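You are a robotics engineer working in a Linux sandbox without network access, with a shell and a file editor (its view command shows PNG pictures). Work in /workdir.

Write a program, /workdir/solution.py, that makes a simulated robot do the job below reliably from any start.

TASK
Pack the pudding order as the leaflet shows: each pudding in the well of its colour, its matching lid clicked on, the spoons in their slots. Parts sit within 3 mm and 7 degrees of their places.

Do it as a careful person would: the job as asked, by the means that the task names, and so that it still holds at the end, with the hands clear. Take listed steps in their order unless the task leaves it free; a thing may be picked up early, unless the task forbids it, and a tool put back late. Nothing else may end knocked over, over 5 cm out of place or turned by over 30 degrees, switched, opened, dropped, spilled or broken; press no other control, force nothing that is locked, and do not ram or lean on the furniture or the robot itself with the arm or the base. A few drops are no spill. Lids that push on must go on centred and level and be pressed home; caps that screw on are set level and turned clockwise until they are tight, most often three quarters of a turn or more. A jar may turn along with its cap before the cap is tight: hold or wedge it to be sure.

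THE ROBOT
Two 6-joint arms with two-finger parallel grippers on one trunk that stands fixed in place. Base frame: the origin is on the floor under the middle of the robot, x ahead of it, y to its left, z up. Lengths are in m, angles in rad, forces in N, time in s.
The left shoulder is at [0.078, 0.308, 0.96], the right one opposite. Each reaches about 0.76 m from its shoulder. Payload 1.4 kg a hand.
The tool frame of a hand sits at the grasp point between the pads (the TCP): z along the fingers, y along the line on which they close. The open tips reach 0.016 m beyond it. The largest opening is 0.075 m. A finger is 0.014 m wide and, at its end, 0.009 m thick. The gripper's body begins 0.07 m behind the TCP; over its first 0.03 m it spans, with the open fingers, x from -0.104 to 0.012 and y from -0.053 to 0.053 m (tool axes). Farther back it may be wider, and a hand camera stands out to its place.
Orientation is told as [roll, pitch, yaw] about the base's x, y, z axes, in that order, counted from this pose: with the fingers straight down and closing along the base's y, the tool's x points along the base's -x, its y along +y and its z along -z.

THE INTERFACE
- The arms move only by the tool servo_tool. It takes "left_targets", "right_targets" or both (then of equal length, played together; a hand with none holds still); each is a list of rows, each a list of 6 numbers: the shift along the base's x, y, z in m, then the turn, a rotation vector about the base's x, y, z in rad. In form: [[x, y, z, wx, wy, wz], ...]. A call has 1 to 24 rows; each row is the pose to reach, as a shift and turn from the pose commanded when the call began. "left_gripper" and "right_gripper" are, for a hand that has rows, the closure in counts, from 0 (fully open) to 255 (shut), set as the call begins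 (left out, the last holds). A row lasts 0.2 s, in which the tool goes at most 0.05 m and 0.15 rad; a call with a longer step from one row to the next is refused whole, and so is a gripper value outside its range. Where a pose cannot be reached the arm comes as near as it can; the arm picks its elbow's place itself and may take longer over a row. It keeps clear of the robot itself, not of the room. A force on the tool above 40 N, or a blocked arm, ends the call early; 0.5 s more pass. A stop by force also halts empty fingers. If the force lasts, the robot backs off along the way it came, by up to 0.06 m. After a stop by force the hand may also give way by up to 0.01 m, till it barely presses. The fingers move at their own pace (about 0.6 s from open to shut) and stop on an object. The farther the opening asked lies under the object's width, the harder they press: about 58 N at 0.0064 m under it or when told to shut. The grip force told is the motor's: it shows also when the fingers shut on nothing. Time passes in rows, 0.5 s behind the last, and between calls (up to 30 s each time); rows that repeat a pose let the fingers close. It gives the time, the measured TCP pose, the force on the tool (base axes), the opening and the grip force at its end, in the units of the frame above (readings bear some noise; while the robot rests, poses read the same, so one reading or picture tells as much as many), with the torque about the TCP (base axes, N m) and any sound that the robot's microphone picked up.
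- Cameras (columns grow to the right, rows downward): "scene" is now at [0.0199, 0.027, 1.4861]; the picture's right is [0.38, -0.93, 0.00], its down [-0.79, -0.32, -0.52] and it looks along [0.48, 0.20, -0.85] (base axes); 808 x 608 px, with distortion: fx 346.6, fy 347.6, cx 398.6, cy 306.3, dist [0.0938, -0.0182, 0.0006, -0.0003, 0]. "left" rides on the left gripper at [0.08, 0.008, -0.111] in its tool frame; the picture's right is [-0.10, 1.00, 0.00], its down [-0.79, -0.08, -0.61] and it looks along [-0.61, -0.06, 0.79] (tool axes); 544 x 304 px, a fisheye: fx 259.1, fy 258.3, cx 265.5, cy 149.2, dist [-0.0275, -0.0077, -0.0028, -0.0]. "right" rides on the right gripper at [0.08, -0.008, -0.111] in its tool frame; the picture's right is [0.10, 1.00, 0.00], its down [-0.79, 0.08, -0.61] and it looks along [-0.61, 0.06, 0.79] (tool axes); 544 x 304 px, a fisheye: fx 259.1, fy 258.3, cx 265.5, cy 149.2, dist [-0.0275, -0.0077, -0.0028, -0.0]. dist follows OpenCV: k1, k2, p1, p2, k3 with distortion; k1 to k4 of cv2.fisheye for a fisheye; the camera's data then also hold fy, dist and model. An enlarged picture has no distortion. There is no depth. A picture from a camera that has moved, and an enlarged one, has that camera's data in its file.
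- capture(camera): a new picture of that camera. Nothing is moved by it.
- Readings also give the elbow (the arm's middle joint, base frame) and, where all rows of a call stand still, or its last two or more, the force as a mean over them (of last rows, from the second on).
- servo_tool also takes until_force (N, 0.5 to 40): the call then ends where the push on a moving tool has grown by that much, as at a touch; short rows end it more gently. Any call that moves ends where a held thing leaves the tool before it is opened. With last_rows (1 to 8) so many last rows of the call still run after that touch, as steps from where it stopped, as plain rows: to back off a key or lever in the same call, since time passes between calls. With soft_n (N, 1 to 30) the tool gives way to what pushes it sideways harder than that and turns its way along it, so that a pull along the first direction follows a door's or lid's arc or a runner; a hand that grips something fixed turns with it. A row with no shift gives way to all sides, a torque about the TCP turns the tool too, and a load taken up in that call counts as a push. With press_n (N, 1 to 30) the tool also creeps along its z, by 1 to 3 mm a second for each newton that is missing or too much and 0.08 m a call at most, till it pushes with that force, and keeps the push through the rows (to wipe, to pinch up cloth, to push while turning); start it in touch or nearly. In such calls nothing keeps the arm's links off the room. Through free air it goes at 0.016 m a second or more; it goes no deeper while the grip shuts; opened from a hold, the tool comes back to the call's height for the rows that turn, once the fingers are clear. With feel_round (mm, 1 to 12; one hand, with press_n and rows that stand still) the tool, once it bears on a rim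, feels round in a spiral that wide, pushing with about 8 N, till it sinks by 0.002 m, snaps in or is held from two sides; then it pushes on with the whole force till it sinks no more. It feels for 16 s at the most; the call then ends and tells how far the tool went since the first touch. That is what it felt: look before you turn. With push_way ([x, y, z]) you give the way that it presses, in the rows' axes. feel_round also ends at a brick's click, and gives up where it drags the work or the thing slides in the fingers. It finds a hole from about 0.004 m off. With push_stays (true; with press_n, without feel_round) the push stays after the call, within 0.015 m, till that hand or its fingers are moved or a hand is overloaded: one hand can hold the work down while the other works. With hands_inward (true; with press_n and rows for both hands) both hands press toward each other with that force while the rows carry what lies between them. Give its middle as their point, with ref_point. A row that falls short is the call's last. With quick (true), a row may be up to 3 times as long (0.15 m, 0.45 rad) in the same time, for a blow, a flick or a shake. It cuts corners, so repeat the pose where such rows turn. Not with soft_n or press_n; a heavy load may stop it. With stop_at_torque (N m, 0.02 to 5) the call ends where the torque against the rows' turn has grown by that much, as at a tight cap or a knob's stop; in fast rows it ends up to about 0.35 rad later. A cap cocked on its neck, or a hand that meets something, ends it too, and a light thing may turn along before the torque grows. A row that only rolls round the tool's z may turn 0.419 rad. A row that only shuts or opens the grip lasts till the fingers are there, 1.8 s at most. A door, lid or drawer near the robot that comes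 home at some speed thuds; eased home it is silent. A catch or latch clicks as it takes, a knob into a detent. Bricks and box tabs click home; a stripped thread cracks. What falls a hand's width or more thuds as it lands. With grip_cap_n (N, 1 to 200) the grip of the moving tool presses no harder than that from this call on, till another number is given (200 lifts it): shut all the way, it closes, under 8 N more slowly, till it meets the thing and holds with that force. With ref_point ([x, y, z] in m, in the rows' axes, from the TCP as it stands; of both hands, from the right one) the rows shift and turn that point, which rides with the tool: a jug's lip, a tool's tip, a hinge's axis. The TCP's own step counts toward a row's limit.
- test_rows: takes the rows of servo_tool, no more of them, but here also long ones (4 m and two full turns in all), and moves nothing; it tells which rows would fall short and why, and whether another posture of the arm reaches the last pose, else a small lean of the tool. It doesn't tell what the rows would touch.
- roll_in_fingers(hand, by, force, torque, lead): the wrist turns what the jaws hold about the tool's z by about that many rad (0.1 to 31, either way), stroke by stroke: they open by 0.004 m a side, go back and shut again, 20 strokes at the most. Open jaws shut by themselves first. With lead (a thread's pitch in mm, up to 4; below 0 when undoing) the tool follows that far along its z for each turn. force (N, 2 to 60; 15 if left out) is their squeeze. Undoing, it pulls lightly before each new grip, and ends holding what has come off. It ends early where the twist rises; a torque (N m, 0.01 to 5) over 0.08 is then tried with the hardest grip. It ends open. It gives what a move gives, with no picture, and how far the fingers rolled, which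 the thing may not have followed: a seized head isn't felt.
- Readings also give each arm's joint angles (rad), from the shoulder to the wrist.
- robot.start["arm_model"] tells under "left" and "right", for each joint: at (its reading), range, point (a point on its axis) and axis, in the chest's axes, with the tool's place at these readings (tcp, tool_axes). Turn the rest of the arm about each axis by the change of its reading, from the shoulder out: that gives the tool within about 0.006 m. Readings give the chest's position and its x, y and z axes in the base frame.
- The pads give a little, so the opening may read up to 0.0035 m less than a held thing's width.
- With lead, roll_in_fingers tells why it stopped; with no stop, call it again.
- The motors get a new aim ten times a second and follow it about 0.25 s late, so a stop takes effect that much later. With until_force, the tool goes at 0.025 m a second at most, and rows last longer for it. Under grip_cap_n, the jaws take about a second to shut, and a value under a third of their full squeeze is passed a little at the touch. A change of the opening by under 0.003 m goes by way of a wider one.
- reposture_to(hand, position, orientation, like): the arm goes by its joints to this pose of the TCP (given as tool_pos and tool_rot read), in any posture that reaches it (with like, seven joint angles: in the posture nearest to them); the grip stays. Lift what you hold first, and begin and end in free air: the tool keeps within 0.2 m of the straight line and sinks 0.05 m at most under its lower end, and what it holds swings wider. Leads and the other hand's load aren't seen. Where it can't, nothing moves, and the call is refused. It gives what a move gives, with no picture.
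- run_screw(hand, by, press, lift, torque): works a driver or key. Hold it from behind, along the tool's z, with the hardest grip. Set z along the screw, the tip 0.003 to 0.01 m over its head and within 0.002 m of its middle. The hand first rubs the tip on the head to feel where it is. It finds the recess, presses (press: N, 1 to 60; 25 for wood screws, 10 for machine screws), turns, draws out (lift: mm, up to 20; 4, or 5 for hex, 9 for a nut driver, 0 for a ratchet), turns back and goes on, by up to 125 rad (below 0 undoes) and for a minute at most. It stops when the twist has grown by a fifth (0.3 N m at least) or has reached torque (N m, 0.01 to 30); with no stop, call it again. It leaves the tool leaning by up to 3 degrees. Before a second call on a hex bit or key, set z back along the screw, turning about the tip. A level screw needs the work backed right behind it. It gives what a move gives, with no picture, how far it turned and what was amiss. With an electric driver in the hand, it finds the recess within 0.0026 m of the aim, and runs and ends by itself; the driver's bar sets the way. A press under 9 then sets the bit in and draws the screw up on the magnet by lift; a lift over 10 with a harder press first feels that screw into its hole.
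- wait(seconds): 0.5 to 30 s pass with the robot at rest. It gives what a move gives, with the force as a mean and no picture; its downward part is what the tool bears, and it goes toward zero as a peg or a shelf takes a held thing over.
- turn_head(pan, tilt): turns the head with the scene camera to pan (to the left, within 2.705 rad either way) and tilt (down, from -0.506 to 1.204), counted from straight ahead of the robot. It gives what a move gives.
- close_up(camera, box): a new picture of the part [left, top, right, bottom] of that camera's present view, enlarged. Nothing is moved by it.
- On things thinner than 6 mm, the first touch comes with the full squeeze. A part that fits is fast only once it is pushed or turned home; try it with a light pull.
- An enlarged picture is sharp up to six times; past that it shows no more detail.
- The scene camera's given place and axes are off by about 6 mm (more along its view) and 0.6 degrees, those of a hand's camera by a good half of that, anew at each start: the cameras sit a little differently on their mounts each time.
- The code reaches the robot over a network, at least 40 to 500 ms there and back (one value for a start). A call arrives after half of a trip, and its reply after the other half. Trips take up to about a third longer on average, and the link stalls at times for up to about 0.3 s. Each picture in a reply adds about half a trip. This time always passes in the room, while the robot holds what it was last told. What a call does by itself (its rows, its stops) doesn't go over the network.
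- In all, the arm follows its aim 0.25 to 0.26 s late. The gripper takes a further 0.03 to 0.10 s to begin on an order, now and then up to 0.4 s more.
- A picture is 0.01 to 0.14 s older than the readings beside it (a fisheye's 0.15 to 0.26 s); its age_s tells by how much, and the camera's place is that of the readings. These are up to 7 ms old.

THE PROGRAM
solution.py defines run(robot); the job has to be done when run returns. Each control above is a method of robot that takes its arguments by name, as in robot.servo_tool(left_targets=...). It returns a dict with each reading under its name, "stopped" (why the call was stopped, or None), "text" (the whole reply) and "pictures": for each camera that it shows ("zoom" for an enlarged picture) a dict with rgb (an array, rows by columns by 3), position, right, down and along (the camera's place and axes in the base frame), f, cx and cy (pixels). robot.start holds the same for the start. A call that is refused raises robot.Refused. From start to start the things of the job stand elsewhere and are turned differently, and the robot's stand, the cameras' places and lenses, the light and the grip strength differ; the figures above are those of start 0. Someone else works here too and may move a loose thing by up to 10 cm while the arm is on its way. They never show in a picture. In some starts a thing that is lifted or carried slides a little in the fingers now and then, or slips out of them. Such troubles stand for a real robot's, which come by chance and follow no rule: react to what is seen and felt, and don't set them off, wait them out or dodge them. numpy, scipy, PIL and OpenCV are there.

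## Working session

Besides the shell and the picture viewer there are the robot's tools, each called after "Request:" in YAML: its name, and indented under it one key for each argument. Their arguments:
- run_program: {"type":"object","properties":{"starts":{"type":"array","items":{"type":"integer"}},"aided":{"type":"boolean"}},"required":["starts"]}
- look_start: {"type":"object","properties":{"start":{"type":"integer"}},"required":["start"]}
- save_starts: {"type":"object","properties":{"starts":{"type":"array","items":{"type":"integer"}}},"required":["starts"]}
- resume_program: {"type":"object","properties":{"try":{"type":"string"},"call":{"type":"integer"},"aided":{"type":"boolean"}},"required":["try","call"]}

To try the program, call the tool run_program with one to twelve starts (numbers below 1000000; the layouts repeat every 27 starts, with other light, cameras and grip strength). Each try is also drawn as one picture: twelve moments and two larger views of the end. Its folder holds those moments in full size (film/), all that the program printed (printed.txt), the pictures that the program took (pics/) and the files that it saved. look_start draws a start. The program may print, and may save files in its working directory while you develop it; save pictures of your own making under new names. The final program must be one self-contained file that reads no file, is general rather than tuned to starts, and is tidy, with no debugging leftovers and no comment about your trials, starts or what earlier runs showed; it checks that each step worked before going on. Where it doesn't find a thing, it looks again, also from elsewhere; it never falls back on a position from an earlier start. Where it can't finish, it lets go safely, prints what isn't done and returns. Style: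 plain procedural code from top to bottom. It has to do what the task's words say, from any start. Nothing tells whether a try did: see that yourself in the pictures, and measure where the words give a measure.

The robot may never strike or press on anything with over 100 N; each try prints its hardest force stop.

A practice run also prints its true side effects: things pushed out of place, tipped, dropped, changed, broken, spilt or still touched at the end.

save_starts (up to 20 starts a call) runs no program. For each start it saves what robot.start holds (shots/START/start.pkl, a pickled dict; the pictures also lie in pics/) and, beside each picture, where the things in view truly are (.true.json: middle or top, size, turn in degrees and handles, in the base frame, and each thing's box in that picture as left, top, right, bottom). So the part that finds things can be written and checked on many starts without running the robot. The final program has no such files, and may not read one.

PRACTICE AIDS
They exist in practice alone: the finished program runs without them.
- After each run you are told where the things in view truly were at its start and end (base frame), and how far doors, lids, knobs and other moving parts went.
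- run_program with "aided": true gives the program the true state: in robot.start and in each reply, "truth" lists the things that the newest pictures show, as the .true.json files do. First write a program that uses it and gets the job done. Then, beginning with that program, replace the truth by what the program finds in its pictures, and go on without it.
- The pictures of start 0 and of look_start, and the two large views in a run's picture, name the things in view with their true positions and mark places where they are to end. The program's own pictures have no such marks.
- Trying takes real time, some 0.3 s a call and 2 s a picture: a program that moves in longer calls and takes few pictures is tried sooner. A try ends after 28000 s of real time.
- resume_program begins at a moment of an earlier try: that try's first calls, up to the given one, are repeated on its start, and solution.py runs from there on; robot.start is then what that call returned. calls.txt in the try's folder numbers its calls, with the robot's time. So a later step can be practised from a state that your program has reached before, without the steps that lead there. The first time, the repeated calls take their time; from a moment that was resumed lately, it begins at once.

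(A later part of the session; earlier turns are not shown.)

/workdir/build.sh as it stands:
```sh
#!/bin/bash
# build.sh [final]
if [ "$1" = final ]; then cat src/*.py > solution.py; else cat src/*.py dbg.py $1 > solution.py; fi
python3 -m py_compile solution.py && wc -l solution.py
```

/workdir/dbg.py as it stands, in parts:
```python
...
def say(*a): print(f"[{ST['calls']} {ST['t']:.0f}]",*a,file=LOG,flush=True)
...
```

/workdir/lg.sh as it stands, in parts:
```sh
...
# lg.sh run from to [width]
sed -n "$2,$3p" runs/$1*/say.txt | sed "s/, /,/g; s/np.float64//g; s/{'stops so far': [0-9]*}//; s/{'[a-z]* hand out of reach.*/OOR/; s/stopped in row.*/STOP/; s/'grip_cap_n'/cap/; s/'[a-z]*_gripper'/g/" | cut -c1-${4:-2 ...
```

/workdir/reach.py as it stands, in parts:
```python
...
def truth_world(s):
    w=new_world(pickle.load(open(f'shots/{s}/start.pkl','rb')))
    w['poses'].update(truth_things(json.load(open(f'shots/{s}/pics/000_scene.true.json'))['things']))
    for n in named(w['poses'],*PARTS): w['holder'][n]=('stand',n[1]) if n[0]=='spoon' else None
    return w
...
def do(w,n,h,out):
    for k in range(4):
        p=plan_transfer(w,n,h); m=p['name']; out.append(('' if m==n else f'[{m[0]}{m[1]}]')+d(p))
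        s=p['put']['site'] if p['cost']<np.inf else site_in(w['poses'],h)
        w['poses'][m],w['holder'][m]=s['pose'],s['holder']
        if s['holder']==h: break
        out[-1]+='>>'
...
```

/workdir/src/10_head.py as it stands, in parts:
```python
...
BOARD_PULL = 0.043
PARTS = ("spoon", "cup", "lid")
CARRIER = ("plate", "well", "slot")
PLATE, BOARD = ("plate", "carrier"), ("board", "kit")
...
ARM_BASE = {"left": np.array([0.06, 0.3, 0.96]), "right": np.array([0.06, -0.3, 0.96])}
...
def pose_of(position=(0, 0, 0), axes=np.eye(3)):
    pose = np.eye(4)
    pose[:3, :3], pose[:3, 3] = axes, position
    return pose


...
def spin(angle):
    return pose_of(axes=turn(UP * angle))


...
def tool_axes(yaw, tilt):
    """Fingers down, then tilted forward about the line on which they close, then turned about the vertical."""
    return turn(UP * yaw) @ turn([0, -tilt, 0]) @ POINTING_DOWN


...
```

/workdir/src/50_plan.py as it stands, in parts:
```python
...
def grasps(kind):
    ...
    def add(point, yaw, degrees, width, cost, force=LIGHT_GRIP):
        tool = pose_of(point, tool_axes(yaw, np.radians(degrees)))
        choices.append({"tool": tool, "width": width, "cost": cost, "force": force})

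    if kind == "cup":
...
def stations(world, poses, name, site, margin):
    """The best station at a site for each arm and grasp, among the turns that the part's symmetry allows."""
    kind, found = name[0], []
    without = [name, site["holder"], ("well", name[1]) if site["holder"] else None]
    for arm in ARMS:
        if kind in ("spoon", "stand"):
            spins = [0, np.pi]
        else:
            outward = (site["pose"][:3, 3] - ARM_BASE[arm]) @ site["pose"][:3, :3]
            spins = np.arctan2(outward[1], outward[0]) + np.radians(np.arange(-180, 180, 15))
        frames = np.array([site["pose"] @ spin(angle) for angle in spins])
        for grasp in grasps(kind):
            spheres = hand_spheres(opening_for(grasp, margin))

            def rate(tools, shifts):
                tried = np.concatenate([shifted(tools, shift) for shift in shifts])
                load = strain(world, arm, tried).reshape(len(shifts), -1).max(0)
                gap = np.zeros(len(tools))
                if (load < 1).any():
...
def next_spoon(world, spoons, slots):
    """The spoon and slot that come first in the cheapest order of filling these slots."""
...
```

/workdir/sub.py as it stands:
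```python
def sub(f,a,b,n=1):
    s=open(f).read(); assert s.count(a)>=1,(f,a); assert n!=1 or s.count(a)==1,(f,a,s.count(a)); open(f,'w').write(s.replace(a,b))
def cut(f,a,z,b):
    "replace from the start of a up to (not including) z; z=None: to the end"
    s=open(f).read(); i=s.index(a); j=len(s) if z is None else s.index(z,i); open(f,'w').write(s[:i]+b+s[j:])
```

```bash
cd /workdir; cat reach.py; for d in runs/033*; do echo "$d $(grep -c RAISE $d/say.txt) raises, $(grep -c FORGET $d/say.txt) forgets, $(grep -c HANDSEARCH $d/say.txt) hs, $(grep END $d/say.txt)"; done; for s in 129 130; do grep "PICK spoon\|PUT spoon" runs/033_start$s/say.txt | sed "s/, /,/g; s/np.float64//g" | cut -c1-150; done
```

```text
from dev import *
FL=dict(green='matcha',yellow='mango',pink='berry',brown='cocoa')
def truth_things(T):
    sp=[t for t in T if 'spoon' in t['name']]; R=turn(UP*np.radians(sp[0]['yaw']+90)); c=np.mean([t['centre'] for t in sp],0)-R@[0.13,0,0]; c[2]=BOARD_Z
    P={**carrier_poses(pose_of(c,R)),**board_poses(pose_of(c,R))}
    for i in range(4): P['spoon',i]=P['stand',i]
    for t in T:
        n=t['name'].split()
        if n[-1]=='pudding': P['cup',n[0]]=pose_of([*t['centre'][:2],BOARD_Z])
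        if n[-1]=='lid': P['lid',FL[n[0]]]=pose_of([*t['centre'][:2],BOARD_Z])
    return P
def truth_world(s):
    w=new_world(pickle.load(open(f'shots/{s}/start.pkl','rb')))
    w['poses'].update(truth_things(json.load(open(f'shots/{s}/pics/000_scene.true.json'))['things']))
    for n in named(w['poses'],*PARTS): w['holder'][n]=('stand',n[1]) if n[0]=='spoon' else None
    return w
def spr(p):
    v=[arm_posture(q['arm'],(q['site']['pose']@q['turn']@q['grasp']['tool'])[None])['spare'][0]*1000 for q in (p['pick'],p['put'])]
    return f'({v[0]:.0f},{v[1]:.0f})' if min(v)<25 else ''
def d(p):
    if p['cost']==np.inf: return 'NONE'
    g=p['pick']['grasp']; R=g['tool']; t=round(np.degrees(np.arccos(-R[2,2])))
    return f"{p['pick']['arm'][0]}{t}{'E%d'%round(np.degrees(heading(R))) if g['width']==0.022 else ''}{'s%d'%round(-R[0,3]*1000) if p['name'][0]=='cup' and R[0,3] else ''}:{p['cost']:.0f}{spr(p)}"
def do(w,n,h,out):
    for k in range(4):
        p=plan_transfer(w,n,h); m=p['name']; out.append(('' if m==n else f'[{m[0]}{m[1]}]')+d(p))
        s=p['put']['site'] if p['cost']<np.inf else site_in(w['poses'],h)
        w['poses'][m],w['holder'][m]=s['pose'],s['holder']
        if s['holder']==h: break
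        out[-1]+='>>'
if __name__=='__main__':
  for s in eval(sys.argv[1]):
    w=truth_world(s); out=[]; t=time.time(); sp=[('spoon',i) for i in range(4)]; sl=[('slot',i) for i in range(4)]
    while sp:
        a,b=next_spoon(w,sp,sl); out.append(f'{a[1]}>{b[1]}'); do(w,a,b,out); sp.remove(a); sl.remove(b)
    t1=time.time()-t
    for k,h in(('cup','well'),('lid','cup')):
        out.append('|')
        for f in WELLS:
            if (k,f) in w['poses'] and (h,f) in w['poses']: do(w,(k,f),(h,f),out)
    print(s,' '.join(out),round(t1),round(time.time()-t),flush=True)
runs/033_start111 0 raises, 1 forgets, 0 hs, [414 754] END real 1699 cpu 222
runs/033_start115 0 raises, 0 forgets, 0 hs, [356 666] END real 1560 cpu 195
runs/033_start127 0 raises, 0 forgets, 0 hs, [349 705] END real 1554 cpu 203
runs/033_start128 2 raises, 1 forgets, 0 hs, [370 759] END real 1748 cpu 239
runs/033_start129 1 raises, 1 forgets, 1 hs, [358 738] END real 1547 cpu 177
runs/033_start130 0 raises, 0 forgets, 1 hs, [342 616] END real 1408 cpu 169
runs/033_start131 0 raises, 0 forgets, 0 hs, [368 778] END real 1735 cpu 208
runs/033_start132 0 raises, 0 forgets, 0 hs, [341 768] END real 1598 cpu 187
runs/033_start133 1 raises, 1 forgets, 0 hs, [382 762] END real 1762 cpu 225
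runs/033_start134 1 raises, 1 forgets, 0 hs, [348 667] END real 1509 cpu 193
runs/033_start203 1 raises, 1 forgets, 0 hs, [415 901] END real 1943 cpu 256
runs/033_start228 0 raises, 0 forgets, 0 hs, [392 791] END real 1782 cpu 222
[38 90] PICK spoon:0 l 10 0.003 spin 89.6 cost 0.2 stand:0 [449.0,502.9,748.0] real 300
[48 125] PUT spoon:0 l 10 0.003 spin 89.9 cost 0.3 slot:0
[70 156] PICK spoon:1 l 0 0.003 spin 89.0 cost 0.2 stand:1 [448.6,442.9,748.3] real 453
[78 183] PUT spoon:1 l 0 0.003 spin -90.2 cost 0.3 slot:1
[102 223] PICK spoon:2 l 10 0.003 spin -90.2 cost 0.2 stand:2 [448.5,82.0,748.2] real 602
[113 253] PUT spoon:2 l 10 0.003 spin -90.2 cost 0.3 slot:2
[137 289] PICK spoon:3 l 10 0.003 spin -89.8 cost 0.2 stand:3 [448.1,21.2,748.5] real 735
[147 316] PUT spoon:3 l 10 0.003 spin -90.1 cost 0.3 slot:3
[38 83] PICK spoon:0 l 0 0.003 spin 89.4 cost 0.2 stand:1 [467.9,493.6,748.7] real 319
[48 115] PUT spoon:0 l 0 0.003 spin -90.4 cost 0.3 slot:2
[72 150] PICK spoon:1 l 10 0.003 spin -90.6 cost 0.2 stand:2 [465.8,133.0,748.0] real 488
[83 181] PUT spoon:1 l 10 0.003 spin 89.6 cost 0.3 slot:1
[106 213] PICK spoon:2 l 10 0.003 spin -90.2 cost 0.2 stand:3 [465.3,72.7,748.2] real 629
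[117 238] PUT spoon:2 l 10 0.003 spin -90.3 cost 0.3 slot:3
[140 267] PICK spoon:3 l 10 0.003 spin 88.9 cost 0.2 stand:0 [468.6,553.7,748.2] real 740
[150 288] PUT spoon:3 l 10 0.003 spin 89.8 cost 0.3 slot:0
```

```bash
cd /workdir; for s in 128 129 133 134 203; do echo "== $s"; grep -n "PICK\|RAISE\|FORGET\|new {'" runs/033_start$s/say.txt | sed "s/, /,/g; s/np.float64//g; s/SURVEY.*new/SURVEY new/" | grep -B2 -A3 "RAISE" | cut -c1-170; done
```

```text
== 128
150:[161 342] PICK cup:matcha l 22 0.053 spin -22.8 cost 0.0 None [490.9,119.4,748.1] real 951
173:[183 384] PICK cup:mango l 65 0.05162363799656122 spin -21.8 cost 1.8 None [757.5,21.5,748.0] real 1026
177:[188 401] RAISE it is a farther stretch than it seemed
183:[194 410] PICK cup:mango l 69 0.05162363799656122 spin -21.8 cost 1.8 None [757.6,21.5,747.9] real 1076
187:[199 428] FORGET cup:mango
188:[199 428] RAISE it is not where it was seen
194:[205 439] SURVEY new {'cup:mango': ([685.4,77.3],None)}
195:[205 439] PICK cup:mango l 58 0.053 spin 10.4 cost 0.2 None [685.4,77.3,748.0] real 1133
221:[233 492] PICK cup:cocoa l 12 0.053 spin -11.2 cost 0.0 None [553.8,202.2,747.9] real 1234
== 129
246:[256 520] PICK lid:matcha l 10 0.06 spin -22.8 cost 0.0 None [378.7,52.6,747.9] real 1154
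268:[277 564] PICK lid:mango l 10 0.06 spin -50.2 cost 0.0 None [234.3,91.3,747.9] real 1234
275:[283 584] RAISE the fingers did not close on it
280:[289 595] FORGET lid:mango
282:[289 595] SURVEY new {'lid:mango': ([332.3,67.9],None)}
283:[289 595] PICK lid:mango l 10 0.06 spin -40.5 cost 0.0 None [332.3,67.9,748.0] real 1284
== 133
200:[212 433] PICK cup:mango l 22 0.053 spin 5.4 cost 0.0 None [489.9,339.9,748.0] real 1139
203:[215 444] FORGET cup:mango
204:[215 444] RAISE it is not where it was seen
209:[220 451] SURVEY new {'cup:mango': ([572.6,303.1],None)}
210:[220 451] PICK cup:mango l 32 0.053 spin 15.3 cost 0.0 None [572.6,303.1,748.0] real 1170
235:[244 499] PICK cup:cocoa l 50 0.053 spin -37.5 cost 0.0 None [660.1,51.9,748.3] real 1253
== 134
174:[183 362] PICK cup:mango l 22 0.053 spin 52.7 cost 0.1 None [279.6,329.5,748.0] real 938
177:[186 371] FORGET cup:mango
178:[186 371] RAISE it is not where it was seen
183:[191 378] SURVEY new {'cup:mango': ([271.9,234.1],None)}
184:[191 378] PICK cup:mango r 32 0.053 spin 68.4 cost 0.0 None [271.9,234.1,748.0] real 972
210:[216 428] PICK cup:cocoa l 22 0.053 spin -9.6 cost 0.1 None [602.6,208.4,748.0] real 1051
== 203
147:[158 362] PICK cup:matcha l 32 0.053 spin -22.6 cost 0.0 None [479.6,124.9,748.0] real 923
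151:[162 376] FORGET cup:matcha
152:[162 376] RAISE it is not where it was seen
157:[167 385] SURVEY new {'cup:matcha': ([533.6,154.9],None)}
158:[167 385] PICK cup:matcha l 42 0.053 spin -17.0 cost 0.0 None [533.6,154.9,748.0] real 962
182:[190 433] PICK cup:mango r 50 0.053 spin 17.0 cost 0.5 None [712.4,-101.1,748.2] real 1039
```

```bash
cd /workdir; export OMP_NUM_THREADS=1 OPENBLAS_NUM_THREADS=1; cp -r src old/src_033
cat > tmp/reach_sp.py <<'E'
import sys; sys.path.insert(0,'.')
from reach import *
for s in eval(sys.argv[1]):
    w=truth_world(s); out=[]; t=time.time(); sp=[('spoon',i) for i in range(4)]; sl=[('slot',i) for i in range(4)]
    while sp:
        a,b=next_spoon(w,sp,sl); out.append(f'{a[1]}>{b[1]}'); do(w,a,b,out); sp.remove(a); sl.remove(b)
    print(s,' '.join(out),round(time.time()-t),flush=True)
E
(python3 tmp/reach_sp.py "range(0,27,2)" > tmp/a0.txt &  python3 tmp/reach_sp.py "range(1,27,2)" > tmp/a1.txt; wait); cat tmp/a0.txt tmp/a1.txt | sort -n > tmp/flip.txt
cat > tmp/e.py <<'E'
import sys; sys.path.insert(0,'.')
from sub import *
sub('src/50_plan.py','''        if kind in ("spoon", "stand"):
            spins = [0, np.pi]
        else:
            outward = (site["pose"][:3, 3] - ARM_BASE[arm]) @ site["pose"][:3, :3]
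            spins = np.arctan2(outward[1], outward[0]) + np.radians(np.arange(-180, 180, 15))
''','''        outward = (site["pose"][:3, 3] - ARM_BASE[arm]) @ site["pose"][:3, :3]
        spins = np.arctan2(outward[1], outward[0]) + np.radians(np.arange(-180, 180, 15)) if kind in ROUND else [0]
''')
sub('src/50_plan.py','''        tool = pose_of(point, tool_axes(yaw, np.radians(degrees)))
        choices.append({"tool": tool, "width": width, "cost": cost, "force": force})
''','''        for side in (0,) if kind in ROUND else (0, np.pi):
            tool = spin(side) @ pose_of(point, tool_axes(yaw, np.radians(degrees)))
            choices.append({"tool": tool, "width": width, "cost": cost, "force": force})
''')
sub('src/10_head.py','PARTS = ("spoon", "cup", "lid")\n','PARTS, ROUND = ("spoon", "cup", "lid"), ("cup", "lid")\n')
E
python3 tmp/e.py
(python3 tmp/reach_sp.py "range(0,27,2)" > tmp/a0.txt &  python3 tmp/reach_sp.py "range(1,27,2)" > tmp/a1.txt; wait); cat tmp/a0.txt tmp/a1.txt | sort -n > tmp/noflip.txt; paste -d'\n' tmp/flip.txt tmp/noflip.txt
```

```text
Still running in the background as job /tmp/bash_jobs.1000/8928ee59912a (pid 1815).
```

```bash
cat /tmp/bash_jobs.1000/8928ee59912a/stdout /tmp/bash_jobs.1000/8928ee59912a/stderr
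```

```text
0 1>0 l0:1 0>1 l10:1 2>2 l10:0 3>3 l20:1 31
0 0>1 l0:1 1>0 l0:1 2>2 l10:0 3>3 l20:1 47
1 1>2 r50:1 0>3 r65:3 3>1 r10:0 2>0 r20:0 28
1 1>2 r50:1 0>3 r65:3 3>1 r10:0 2>0 r20:0 39
2 1>1 l40:2 0>0 l10:2(24,44) 2>2 r40:2 3>3 r30:2(25,40) 31
2 1>1 l40:2 0>0 l10:2(24,44) 2>2 r40:2 3>3 r30:2(25,40) 38
3 1>0 r58:2(22,149) 0>1 r71:7(4,223) 3>3 r10:0 2>2 r20:0 27
3 1>0 r58:2(22,149) 0>1 r71:7(4,223) 3>3 r10:0 2>2 r20:0 40
4 0>0 l10:1 1>1 l10:0 2>2 r30:1 3>3 r20:1 34
4 0>0 l10:1 1>1 l10:0 2>2 r30:1 3>3 r20:1 49
5 1>1 l40:2 0>0 l10:2(24,44) 2>2 r40:2 3>3 r30:2(25,40) 34
5 1>1 l40:2 0>0 l10:2(24,44) 2>2 r40:2 3>3 r30:2(25,40) 47
6 1>0 r50:2(20,144) 0>1 r71:3 3>3 r10:0 2>2 r20:1 28
6 1>0 r50:2(20,144) 0>1 r71:3 3>3 r10:0 2>2 r20:1 42
7 1>2 r40:1 0>3 r58:2 2>1 r10:0 3>0 r10:0 28
7 1>2 r40:1 0>3 r58:2 2>1 r10:0 3>0 r10:0 41
8 0>1 l10:0 2>2 l0:1 1>0 l10:0 3>3 l10:0 28
8 0>1 l10:0 2>2 l0:1 1>0 l10:0 3>3 l10:0 45
9 0>2 r50:1 1>3 r40:1 2>1 r10:0 3>0 r10:0 27
9 0>2 r50:1 1>3 r40:1 2>1 r10:0 3>0 r10:0 42
10 1>2 l10:0 2>3 l0:1 3>1 l10:0 0>0 l20:1 27
10 2>2 l0:1 3>3 l0:1 1>1 l10:0 0>0 l20:1 38
11 0>0 l10:1 1>1 l10:0 2>2 r30:1 3>3 r20:1 38
11 0>0 l10:1 1>1 l10:0 2>2 r30:1 3>3 r20:1 48
12 1>0 l70E5:12 2>2 r40:1 3>3 r30:0 0>1 NONE 24
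12 1>0 l70E5:12 2>2 r40:1 3>3 r30:0 0>1 NONE 43
13 0>0 l10:1 1>1 l10:0 2>2 r30:1 3>3 r20:1 33
13 0>0 l10:1 1>1 l10:0 2>2 r30:1 3>3 r20:1 50
14 1>0 r50:2(20,144) 0>1 r71:3 3>3 r10:0 2>2 r20:1 29
14 1>0 r50:2(20,144) 0>1 r71:3 3>3 r10:0 2>2 r20:1 44
15 0>0 l10:1 1>1 l0:1 2>2 l10:0 3>3 l10:0 27
15 2>2 l10:0 1>1 l0:1 0>0 l10:1 3>3 l10:0 42
16 1>2 l10:0 0>3 l20:1 3>1 r10:0 2>0 r20:1 41
16 1>2 l10:0 0>3 l20:1 3>1 r10:0 2>0 r20:1 46
17 0>0 l10:1 1>1 l0:1 2>2 l10:0 3>3 l10:0 33
17 2>2 l10:0 1>1 l0:1 0>0 l10:1 3>3 l10:0 36
18 1>0 r58:2(22,149) 0>1 r77:9(14,233) 3>3 r10:0 2>2 r20:0 42
18 1>0 r58:2(22,149) 0>1 r77:9(14,233) 3>3 r10:0 2>2 r20:0 39
19 1>0 r58:2(22,149) 0>1 r71:7(4,223) 3>3 r10:0 2>2 r20:0 43
19 1>0 r58:2(22,149) 0>1 r71:7(4,223) 3>3 r10:0 2>2 r20:0 41
20 1>2 r50:1 0>3 r65:3 3>1 r10:0 2>0 r20:0 38
20 1>2 r50:1 0>3 r65:3 3>1 r10:0 2>0 r20:0 41
21 0>0 l10:1 1>1 l0:1 2>2 l10:0 3>3 l10:0 34
21 2>2 l10:0 1>1 l0:1 0>0 l10:1 3>3 l10:0 41
22 0>1 l10:0 1>2 l0:1 2>0 l10:0 3>3 l10:0 30
22 1>1 l0:1 0>0 l10:0 2>2 l0:1 3>3 l10:0 49
23 0>0 l20:1 2>3 r10:0 3>2 r10:1 1>1 l20:1 41
23 0>0 l20:1 2>3 r10:0 3>2 r10:1 1>1 l20:1 53
24 0>0 l20:1 2>3 r10:0 3>2 r10:1 1>1 l20:1 41
24 0>0 l20:1 2>3 r10:0 3>2 r10:1 1>1 l20:1 52
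25 1>1 l40:2 0>0 l10:2(24,44) 2>2 r40:2 3>3 r30:2(25,40) 33
25 1>1 l40:2 0>0 l10:2(24,44) 2>2 r40:2 3>3 r30:2(25,40) 50
26 0>0 l20:1 2>3 r10:0 3>2 r10:1 1>1 l20:1 31
26 0>0 l20:1 2>3 r10:0 3>2 r10:1 1>1 l20:1 47
```

```bash
cd /workdir; cat > tmp/slide.py <<'E'
import glob,re,sys,numpy as np
for d in sorted(glob.glob('runs/02[3-9]*')+glob.glob('runs/03*')):
    try: L=open(d+'/say.txt').read().split('\n')
    except: continue
    cur=None; out=[]
    for l in L:
        m=re.search(r'PICK (\S+) (\w) (\d+)',l)
        if m: cur=m.group(1)+'/'+m.group(3); k=0
        m=re.search(r'LOOK.* ok .*inhand (\[.*?\]) (\[.*?\])',l)
        if m:
            a,b=np.array(eval(m.group(1))),np.array(eval(m.group(2))); k+=1
            if np.linalg.norm(a)>5.5 or np.linalg.norm(b)>4: out.append(f'{cur}#{k} {a.round().astype(int).tolist()}{b.round().astype(int).tolist()}'.replace(', ',','))
    if out: print(d[5:],' | '.join(out[:6]))
E
python3 tmp/slide.py; python3 spstat.py 2>&1 | tail -5; cat spstat.py | head -30
```

```text
023_start120 lid:matcha/40#2 [0,0,-1][0,7,0]
023_start47 cup:mango/69#1 [-8,0,0][0,0,0]
023_start82 cup:cocoa/42#2 [-7,0,-8][0,2,0]
023_start99 spoon:1/58#1 [-5,0,-4][0,0,0]
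028_start90 cup:berry/60#1 [2,-1,-8][0,8,0] | cup:berry/60#2 [4,0,-6][0,8,0] | cup:berry/60#3 [4,0,-10][0,11,0]
029_start41 lid:matcha/10#2 [1,0,0][-1,6,0]
029_start95 cup:berry/69#1 [-5,-1,7][0,-2,0]
030_start147 spoon:3/70#1 [-5,-3,1][1,-2,-2]
030_start149 cup:berry/69#1 [-6,0,4][0,-3,0]
031_start116 spoon:3/10#1 [-3,-1,-4][1,0,0]
031_start119 cup:cocoa/32#1 [-1,-2,-5][1,4,0] | cup:berry/12#1 [-3,-3,-5][3,1,0]
031_start121 cup:matcha/22#1 [-3,0,-6][0,-1,0]
031_start124 cup:berry/15#1 [-1,0,7][0,0,0] | cup:berry/15#2 [-5,0,8][0,-2,0] | lid:matcha/10#1 [1,0,6][0,0,0]
031_start176 cup:berry/69#1 [-4,0,4][0,0,0]
031_start201 spoon:3/70#1 [-7,-1,2][0,-2,0]
033_start111 spoon:3/60#1 [6,5,6][-2,1,3]
033_start133 spoon:3/40#4 [-6,-1,-7][0,0,-1]
import sys,re,glob
for f in sorted(sum([glob.glob(f'runs/{a}*/say.txt') for a in sys.argv[2:]],[])):
    L=open(f).read().split('\n'); out=[]
    for i,l in enumerate(L):
        m=re.search(rf'PUT {sys.argv[1]}\S+ (\w) (\d+) (\S+) spin (\S+) cost \S+ (\S+)',l)
        if not m: continue
        s=f"{m[1]}{m[2]}{'E' if m[3]=='0.022' else ''}:"
        for j in range(i+1,len(L)):
            if re.search('PUT|SURVEY|SEAT',L[j]):
                if 'SEAT' in L[j]: s+=' '+re.search(r'\[-?\d.*',L[j][12:])[0].replace(', ',',').replace('True','')
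                break
            if 'LOOK' in L[j]: s+='L' if ' ok ' in L[j] else 'F'
            elif 'homed' in L[j]: s+='h'
            elif 'cmd' in L[j] and re.search(r'\] \[0.0, 0.0, 0.0\] miss',L[j]):
                c,ms=[eval(x) for x in re.findall(r'(?:cmd|miss) (\[.*?\])',L[j])]
                if c[2]<-3.5: s+=f"({ms[2]:.0f})"
                elif c[2]>3.5: s+='^'
        out.append(s)
    print(f[5:16]); [print('   ',o) for o in out]
```

```bash
cd /workdir; python3 spstat.py spoon 033 | cut -c1-150; python3 spstat.py cup 033 | awk '{printf "%s ", $0; if (NR%5==0) print ""}' | sed 's/  */ /g' | cut -c1-330;  python3 spstat.py lid 033 | awk '{printf "%s ", $0; if (NR%5==0) print ""}' | sed 's/  */ /g' | cut -c1-330
```

```text
033_start11
    r65:LhL(-1)(1)(-0)(7)^L [0.9,-0.1,0.6] 0.2 
    r10:LhL(4)(0)(2)(1)(0)(0)^L [-1.4,0.9,0.6] 2.6 
    r20:LhLhL(4)(4)^LhL(4)(1)(-2)(2)(-1)(6)^L [-0.2,-0.3,0.5] 0.3 
    l60E:LLhL(5)(-2)(0)(-0)(6)^L [0.6,-0.1,0.4] 0.5 
033_start11
    r40:LhL(1)(1)(-0)(2)^L [1.0,-0.1,0.4] 0.2 
    r58:LhLhL(4)(-1)(0)(0)(5)^L [-0.2,0.0,0.4] 0.6 
    r10:LhL(5)(0)(1)(-1)(1)(-1)^L [-0.3,-0.1,0.4] 0.2 
    r10:LhL(0)(5)(-0)(-0)^L [-1.2,0.4,0.3] 1.6 
033_start12
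    r65:LhL(2)(1)(-1)(1)(8)^L [-1.5,0.7,0.4] 2.4 
    r77:LhL(2)(-2)(-1)(8)^L [0.6,-0.4,0.4] 0.2 
    r10:LhL(2)(-0)(-0)(2)(6)^^L [-0.9,1.2,0.4] 2.4 
    r20:LhL(4)(-1)(0)(0)(-0)^^L [0.1,-0.5,0.5] 0.2 
033_start12
    r50:LhL(2)(-1)(-0)(2)(6)^L [1.1,-1.8,0.2] 1.8 
    r10:LhL(3)(2)(-0)(1)(2)^^L [-0.4,-0.3,0.6] 0.4 
    r20:LhL(3)(0)(1)(1)(-1)^^L [0.3,-0.8,0.7] 1.0 
    r58:LhL(-0)(-0)(-0)(8)^L [-1.3,0.4,0.5] 2.0 
033_start12
    l10:LhL(-0)(0)(-0)(9)^L [0.4,-0.4,0.6] 0.2 
    l0:LhL(0)(-0)(0)(8)^L [-0.1,-0.2,0.6] 0.3 
    l10:LhL(0)(-0)(-0)(9)^L [0.6,-0.2,0.5] 0.2 
    l10:LhL(2)(0)(0)(4)^L [0.5,0.4,0.8] 0.2 
033_start13
    l0:LhL(1)(-1)(-0)(9)^L [-0.3,-0.5,0.5] 0.3 
    l10:LhL(0)(-0)(1)(9)^L [1.1,0.5,1.0] 1.0 
    l10:LhL(1)(-1)(0)(7)^L [0.3,0.4,0.8] 0.3 
    l10:LhL(1)(-0)(0)(5)^L [1.5,-0.6,0.9] 2.0 
033_start13
    r10:LhLhL(4)(3)(1)^LhL(4)(-1)(-0)(1)(5)^L [-0.2,0.3,0.4] 0.2 
    r10:LhL(1)(0)(0)(2)(4)^L [-0.2,-0.2,0.6] 0.1 
    l20:LhL(3)(-1)(1)(-0)(6)^L [0.4,0.3,0.4] 0.2 
    l20:LhL(0)(4)(-1)(2)^L [0.0,0.3,0.3] 0.3 
033_start13
    r10:LhL(2)(-2)(-1)(7)^L [-0.1,-0.5,0.6] 0.0 
    r10:LhL(2)(-1)(0)(1)(7)^L [-1.3,-0.6,0.5] 1.9 
    l30:LhL(2)(1)(-1)(5)^L [1.6,0.3,0.5] 1.7 
    l30:LhL(1)(-0)(-2)(7)^^L [-0.2,-0.0,0.4] 0.2 
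033_start13
    r40:LhL(4)(-1)(2)(0)(1)^L [-1.6,-0.0,0.3] 2.5 
    r20:LhL(4)(1)(1)(-0)(-1)(2)^L [-0.3,-0.1,0.6] 0.4 
    l40:LhLhL(6)(-1)(2)^LhL(3)(0)(-0)(-1)(7)^L [-0.1,0.6,0.5] 0.2 
    l20:LhL(1)(-0)(-0)(10)^^L [-0.8,-0.2,1.1] 0.8 
033_start13
    r10:LhL(2)(-1)(0)(6)^L [-0.2,0.0,0.6] 0.1 
    r10:LhL(1)(-1)(0)(9)^L [-0.3,-0.6,0.6] 0.3 
    l20:LhL(3)(0)(1)(-0)(1)^L [-0.3,0.5,0.4] 0.3 
    l20:LhL(0)(2)(0)(2)^L [0.6,0.3,0.6] 0.5 
033_start20
    r50:LhL(0)(0)(-0)(8)^L [0.8,-0.2,0.3] 0.3 
    r65:LhL(2)(-1)(-0)(3)^L [-0.6,1.6,-0.5] 2.6 
    r20:LhL(3)(-0)(1)(0)(0)^L [-0.8,1.2,-0.0] 1.8 
    r20:LhL(1)(3)(1)(3)^L [-0.9,0.7,0.1] 1.3 
033_start22
    r30:LhL(2)(4)(-3)(0)(2)^L [0.2,-0.5,0.2] 0.5 
    r30:LhLhL(2)(-1)(1)(-0)(8)^L [0.3,0.3,0.3] 0.4 
    l70E:LhL(5)(-1)(1)(-0)(0)^L [0.1,-0.5,0.3] 0.1 
    l70E:LhL(1)(2)(0)(2)^L [0.6,-0.2,0.2] 0.2 
033_start11 l32:Lh(10)^ [-0.0,-0.0,0.4] 0.2 False l22:Lh(4)(9)^L [0.9,0.2,0.2] 0.3 l65:Lh(3)(11)^L [-1.0,0.4,0.3] 0.4 l32:Lh(-0)(10)^L [0.7,0.2,0.5] 0.4 
 l22:Lh(0)(9)^L [0.5,0.2,0.6] 0.3 033_start11 r60:Lh(0)(10)^L [-0.5,-0.2,0.5] 0.9 l50:(1)Lh(-2)(9)^L [0.8,-0.5,0.3] 0.6 l12:Lh(2)(9)^L [-0.0,0.0,0.6] 0.2 
 l22:Lh(0)(10)^L [0.7,-0.1,0.4] 0.3 033_start12 l32:Lh(2)(10)^L [0.6,0.5,0.4] 0.0 r58:Lh(2)(9)^L [0.1,0.2,0.4] 0.3 r12:Lh(0)(10)^^L [0.5,-0.6,0.3] 0.0 
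 l22:Lh(1)(9)^L [0.4,-0.1,0.7] 0.1 033_start12 l22:Lh(4)(9)^L [0.8,0.1,0.3] 0.2 l58:Lh(3)(9)^L [0.0,0.2,0.4] 0.3 l12:Lh(-0)(10)^L [0.6,0.5,0.4] 0.3 
 r42:Lh(-0)(9)^L [0.6,0.3,-0.2] 0.4 033_start12 l22:Lh(-0)(9)^L [0.8,-0.5,0.3] 0.2 l22:Lh(1)(10)^L [0.7,0.1,0.3] 0.2 l12:Lh(-0)(10)^L [0.7,0.6,0.4] 0.3 
 l12:Lh(0)(10)^L [0.2,0.3,1.2] 0.2 033_start13 l22:Lh(0)(9)^L [0.5,-0.5,0.3] 0.1 l22:Lh(0)(10)^L [0.5,0.6,0.3] 0.3 l32:Lh(-0)(10)^L [0.2,-0.3,0.7] 0.4 
 l12:Lh(0)(10)^L [0.1,-0.2,1.1] 0.3 033_start13 r22:Lh(1)(9)^L [0.7,-0.2,0.3] 0.1 l32:Lh(-0)(9)^L [0.0,-0.8,0.3] 0.2 l12:(0)Lh(-1)(10)^L [0.7,0.5,0.4] 0.2 
 l12:(0)Lh(0)(9)^L [0.5,-0.4,0.4] 0.2 033_start13 l22:Lh(-1)(9)^^L [0.4,0.4,0.3] 0.2 l32:Lh(3)(9)^L [0.4,-0.5,0.3] 0.2 l12:Lh(0)(10)^L [0.2,1.0,0.7] 0.4 
 l12:Lh(1)(10)^L [0.5,0.4,0.5] 0.2 033_start13 l22:Lh(-0)(10)^L [-0.0,-0.7,0.2] 0.1 l32:Lh(1)(10)^L [0.5,0.1,0.3] 0.3 l50:Lh(0)(8)^L [0.2,0.4,0.0] 0.5 
 l12:Lh(-1)(9)^L [-0.0,0.7,0.2] 0.4 033_start13 l22:Lh(1)(9)^^L [0.0,-0.6,0.3] 0.3 r32:Lh(2)(10)^L [0.6,0.1,0.5] 0.4 l22:Lh(1)(9)^L [-0.3,0.5,0.4] 0.6 
 l12:Lh(2)(10)^L [0.1,-0.7,0.4] 0.4 033_start20 l42:Lh(-1)(9)^L [0.7,-0.2,0.3] 0.1 r50:Lh(-0)(8)^L [0.6,-0.1,0.2] 0.1 l32:Lh(2)(10)^L [0.7,0.3,0.5] 0.3 
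 l69:Lh(0)(10)^L [-0.3,0.6,0.1] 0.0 033_start22 l22:Lh(3)(10)^L [-0.3,0.7,0.1] 0.2 r50:Lh(-1)(9)^L [0.1,0.6,0.3] 0.1 r22:Lh(5)(7)^L [0.1,-0.7,0.5] 0.1 
 l58:Lh(2)(10)^^L [0.2,0.1,0.3] 0.4 
033_start11 l18:Lh(9)^L [-0.3,-0.1,-1.0] 0.1 r10:(7)Lh(9)^L [0.0,0.8,-1.3] 0.8 r10:Lh(9)^L [0.1,0.8,-1.1] 0.7 r25:Lh(9)^L [0.3,1.0,-0.6] 0.5 
033_start11 r18:Lh(8)^L [0.7,-0.4,-0.5] 0.2 r0:Lh(9)^^L [0.1,0.7,-1.1] 0.4 r10:Lh(8)^^L [0.5,0.9,-1.7] 0.3 r32:Lh(8)^L [1.1,0.1,-0.6] 0.2 
033_start12 r25:Lh(9)^L [0.1,-0.2,-0.8] 0.1 r10:Lh(9)^^L [0.2,0.7,-0.6] 0.1 r10:Lh(9)^^L [0.3,0.7,-0.7] 0.3 r18:Lh(9)^^L [0.7,0.6,-0.8] 0.1 
033_start12 r10:Lh(8)^^L [-0.1,0.6,-0.7] 0.4 r10:Lh(9)^^L [-0.1,0.7,-0.8] 0.2 r18:Lh(8)^^L [0.2,0.8,-0.8] 0.4 r0:(-6)Lh(9)^^L [0.3,0.1,-0.9] 0.2 
033_start12 l10:Lh(9)^L [0.8,0.0,-0.8] 0.2 l10:Lh(8)^L [0.7,0.1,-1.2] 0.2 l10:Lh(8)^L [0.8,-0.8,-1.5] 0.3 l18:Lh(14)(4)^^L [0.3,-0.9,-0.9] 0.2 
033_start13 l18:Lh(8)^L [0.9,0.1,-0.8] 0.4 l10:Lh(8)^L [1.0,-0.1,-1.3] 0.5 l10:Lh(9)^L [0.9,0.0,-0.9] 0.1 l10:Lh(9)^L [0.8,0.4,-0.5] 0.1 
033_start13 r18:Lh(8)^^L [0.8,0.1,-0.8] 0.4 r10:Lh(9)^^L [0.6,0.4,-0.8] 0.4 r10:Lh(8)^^L [0.8,0.7,-1.5] 0.4 r18:Lh(8)^L [0.4,0.8,-1.0] 0.3 
033_start13 r10:Lh(8)^L [0.7,0.3,-0.8] 0.5 r25:Lh(9)^L [0.3,0.4,-0.6] 0.6 r10:Lh(9)^^L [0.5,0.6,-1.4] 0.5 r18:Lh(8)^L [0.7,0.6,-0.7] 0.4 
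033_start13 r25:Lh(8)^L [0.7,0.4,-0.4] 0.4 r10:Lh(9)^^L [-0.7,-0.7,-0.9] 0.4 r10:Lh(9)^^L [0.7,0.6,-1.3] 0.5 r32:Lh(9)^L [0.6,0.7,-0.7] 0.4 
033_start13 r25:Lh(8)^^L [0.9,0.5,-0.5] 0.3 r10:Lh(9)^L [0.7,0.2,-0.9] 0.4 r18:Lh(8)^^L [0.6,0.7,-1.0] 0.6 r18:Lh(9)^L [0.4,0.7,-0.8] 0.5 
033_start20 r25:Lh(12)^ r10:Lh(8)^L [-0.1,0.7,-0.9] 0.2 r18:Lh(8)^L [0.5,-0.3,-0.8] 0.5 r10:Lh(8)^L [0.2,0.7,-0.9] 0.4 
 r10:Lh(9)^L [0.4,0.4,-0.3] 0.2 033_start22 r40:Lh(9)^L [0.7,0.3,-0.1] 0.3 l18:Lh(8)^L [0.7,-0.9,-0.7] 0.2 l10:Lh(9)^L [0.7,-0.7,-0.9] 0.1 
 l10:Lh(9)^L [1.1,-0.2,-0.5] 0.1 
```

View /workdir/runs/033_start203/film.png

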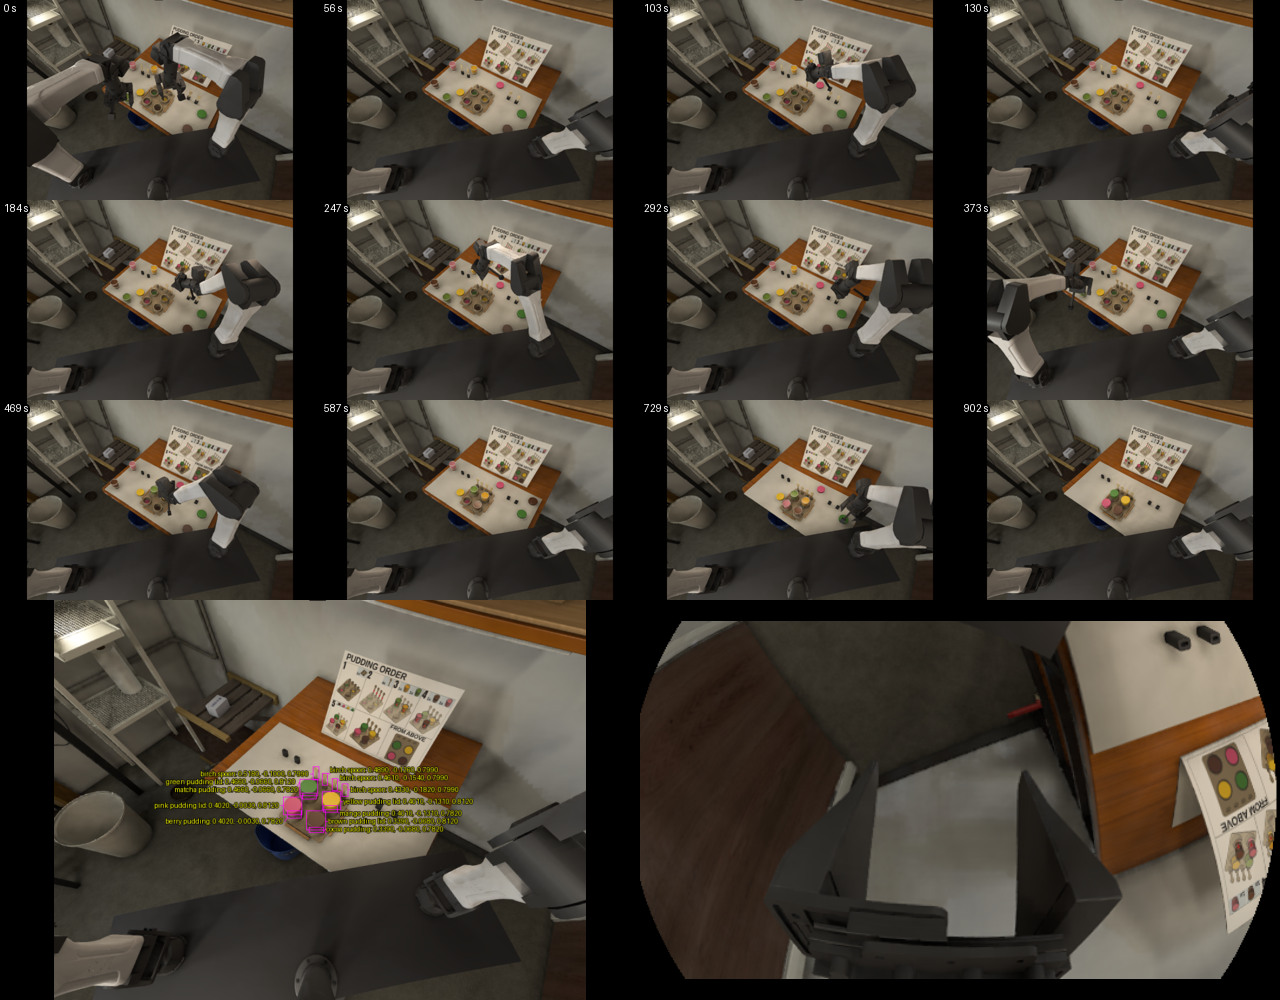

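```bash
cd /workdir; ./build.sh
```

```text
1735 solution.py
```

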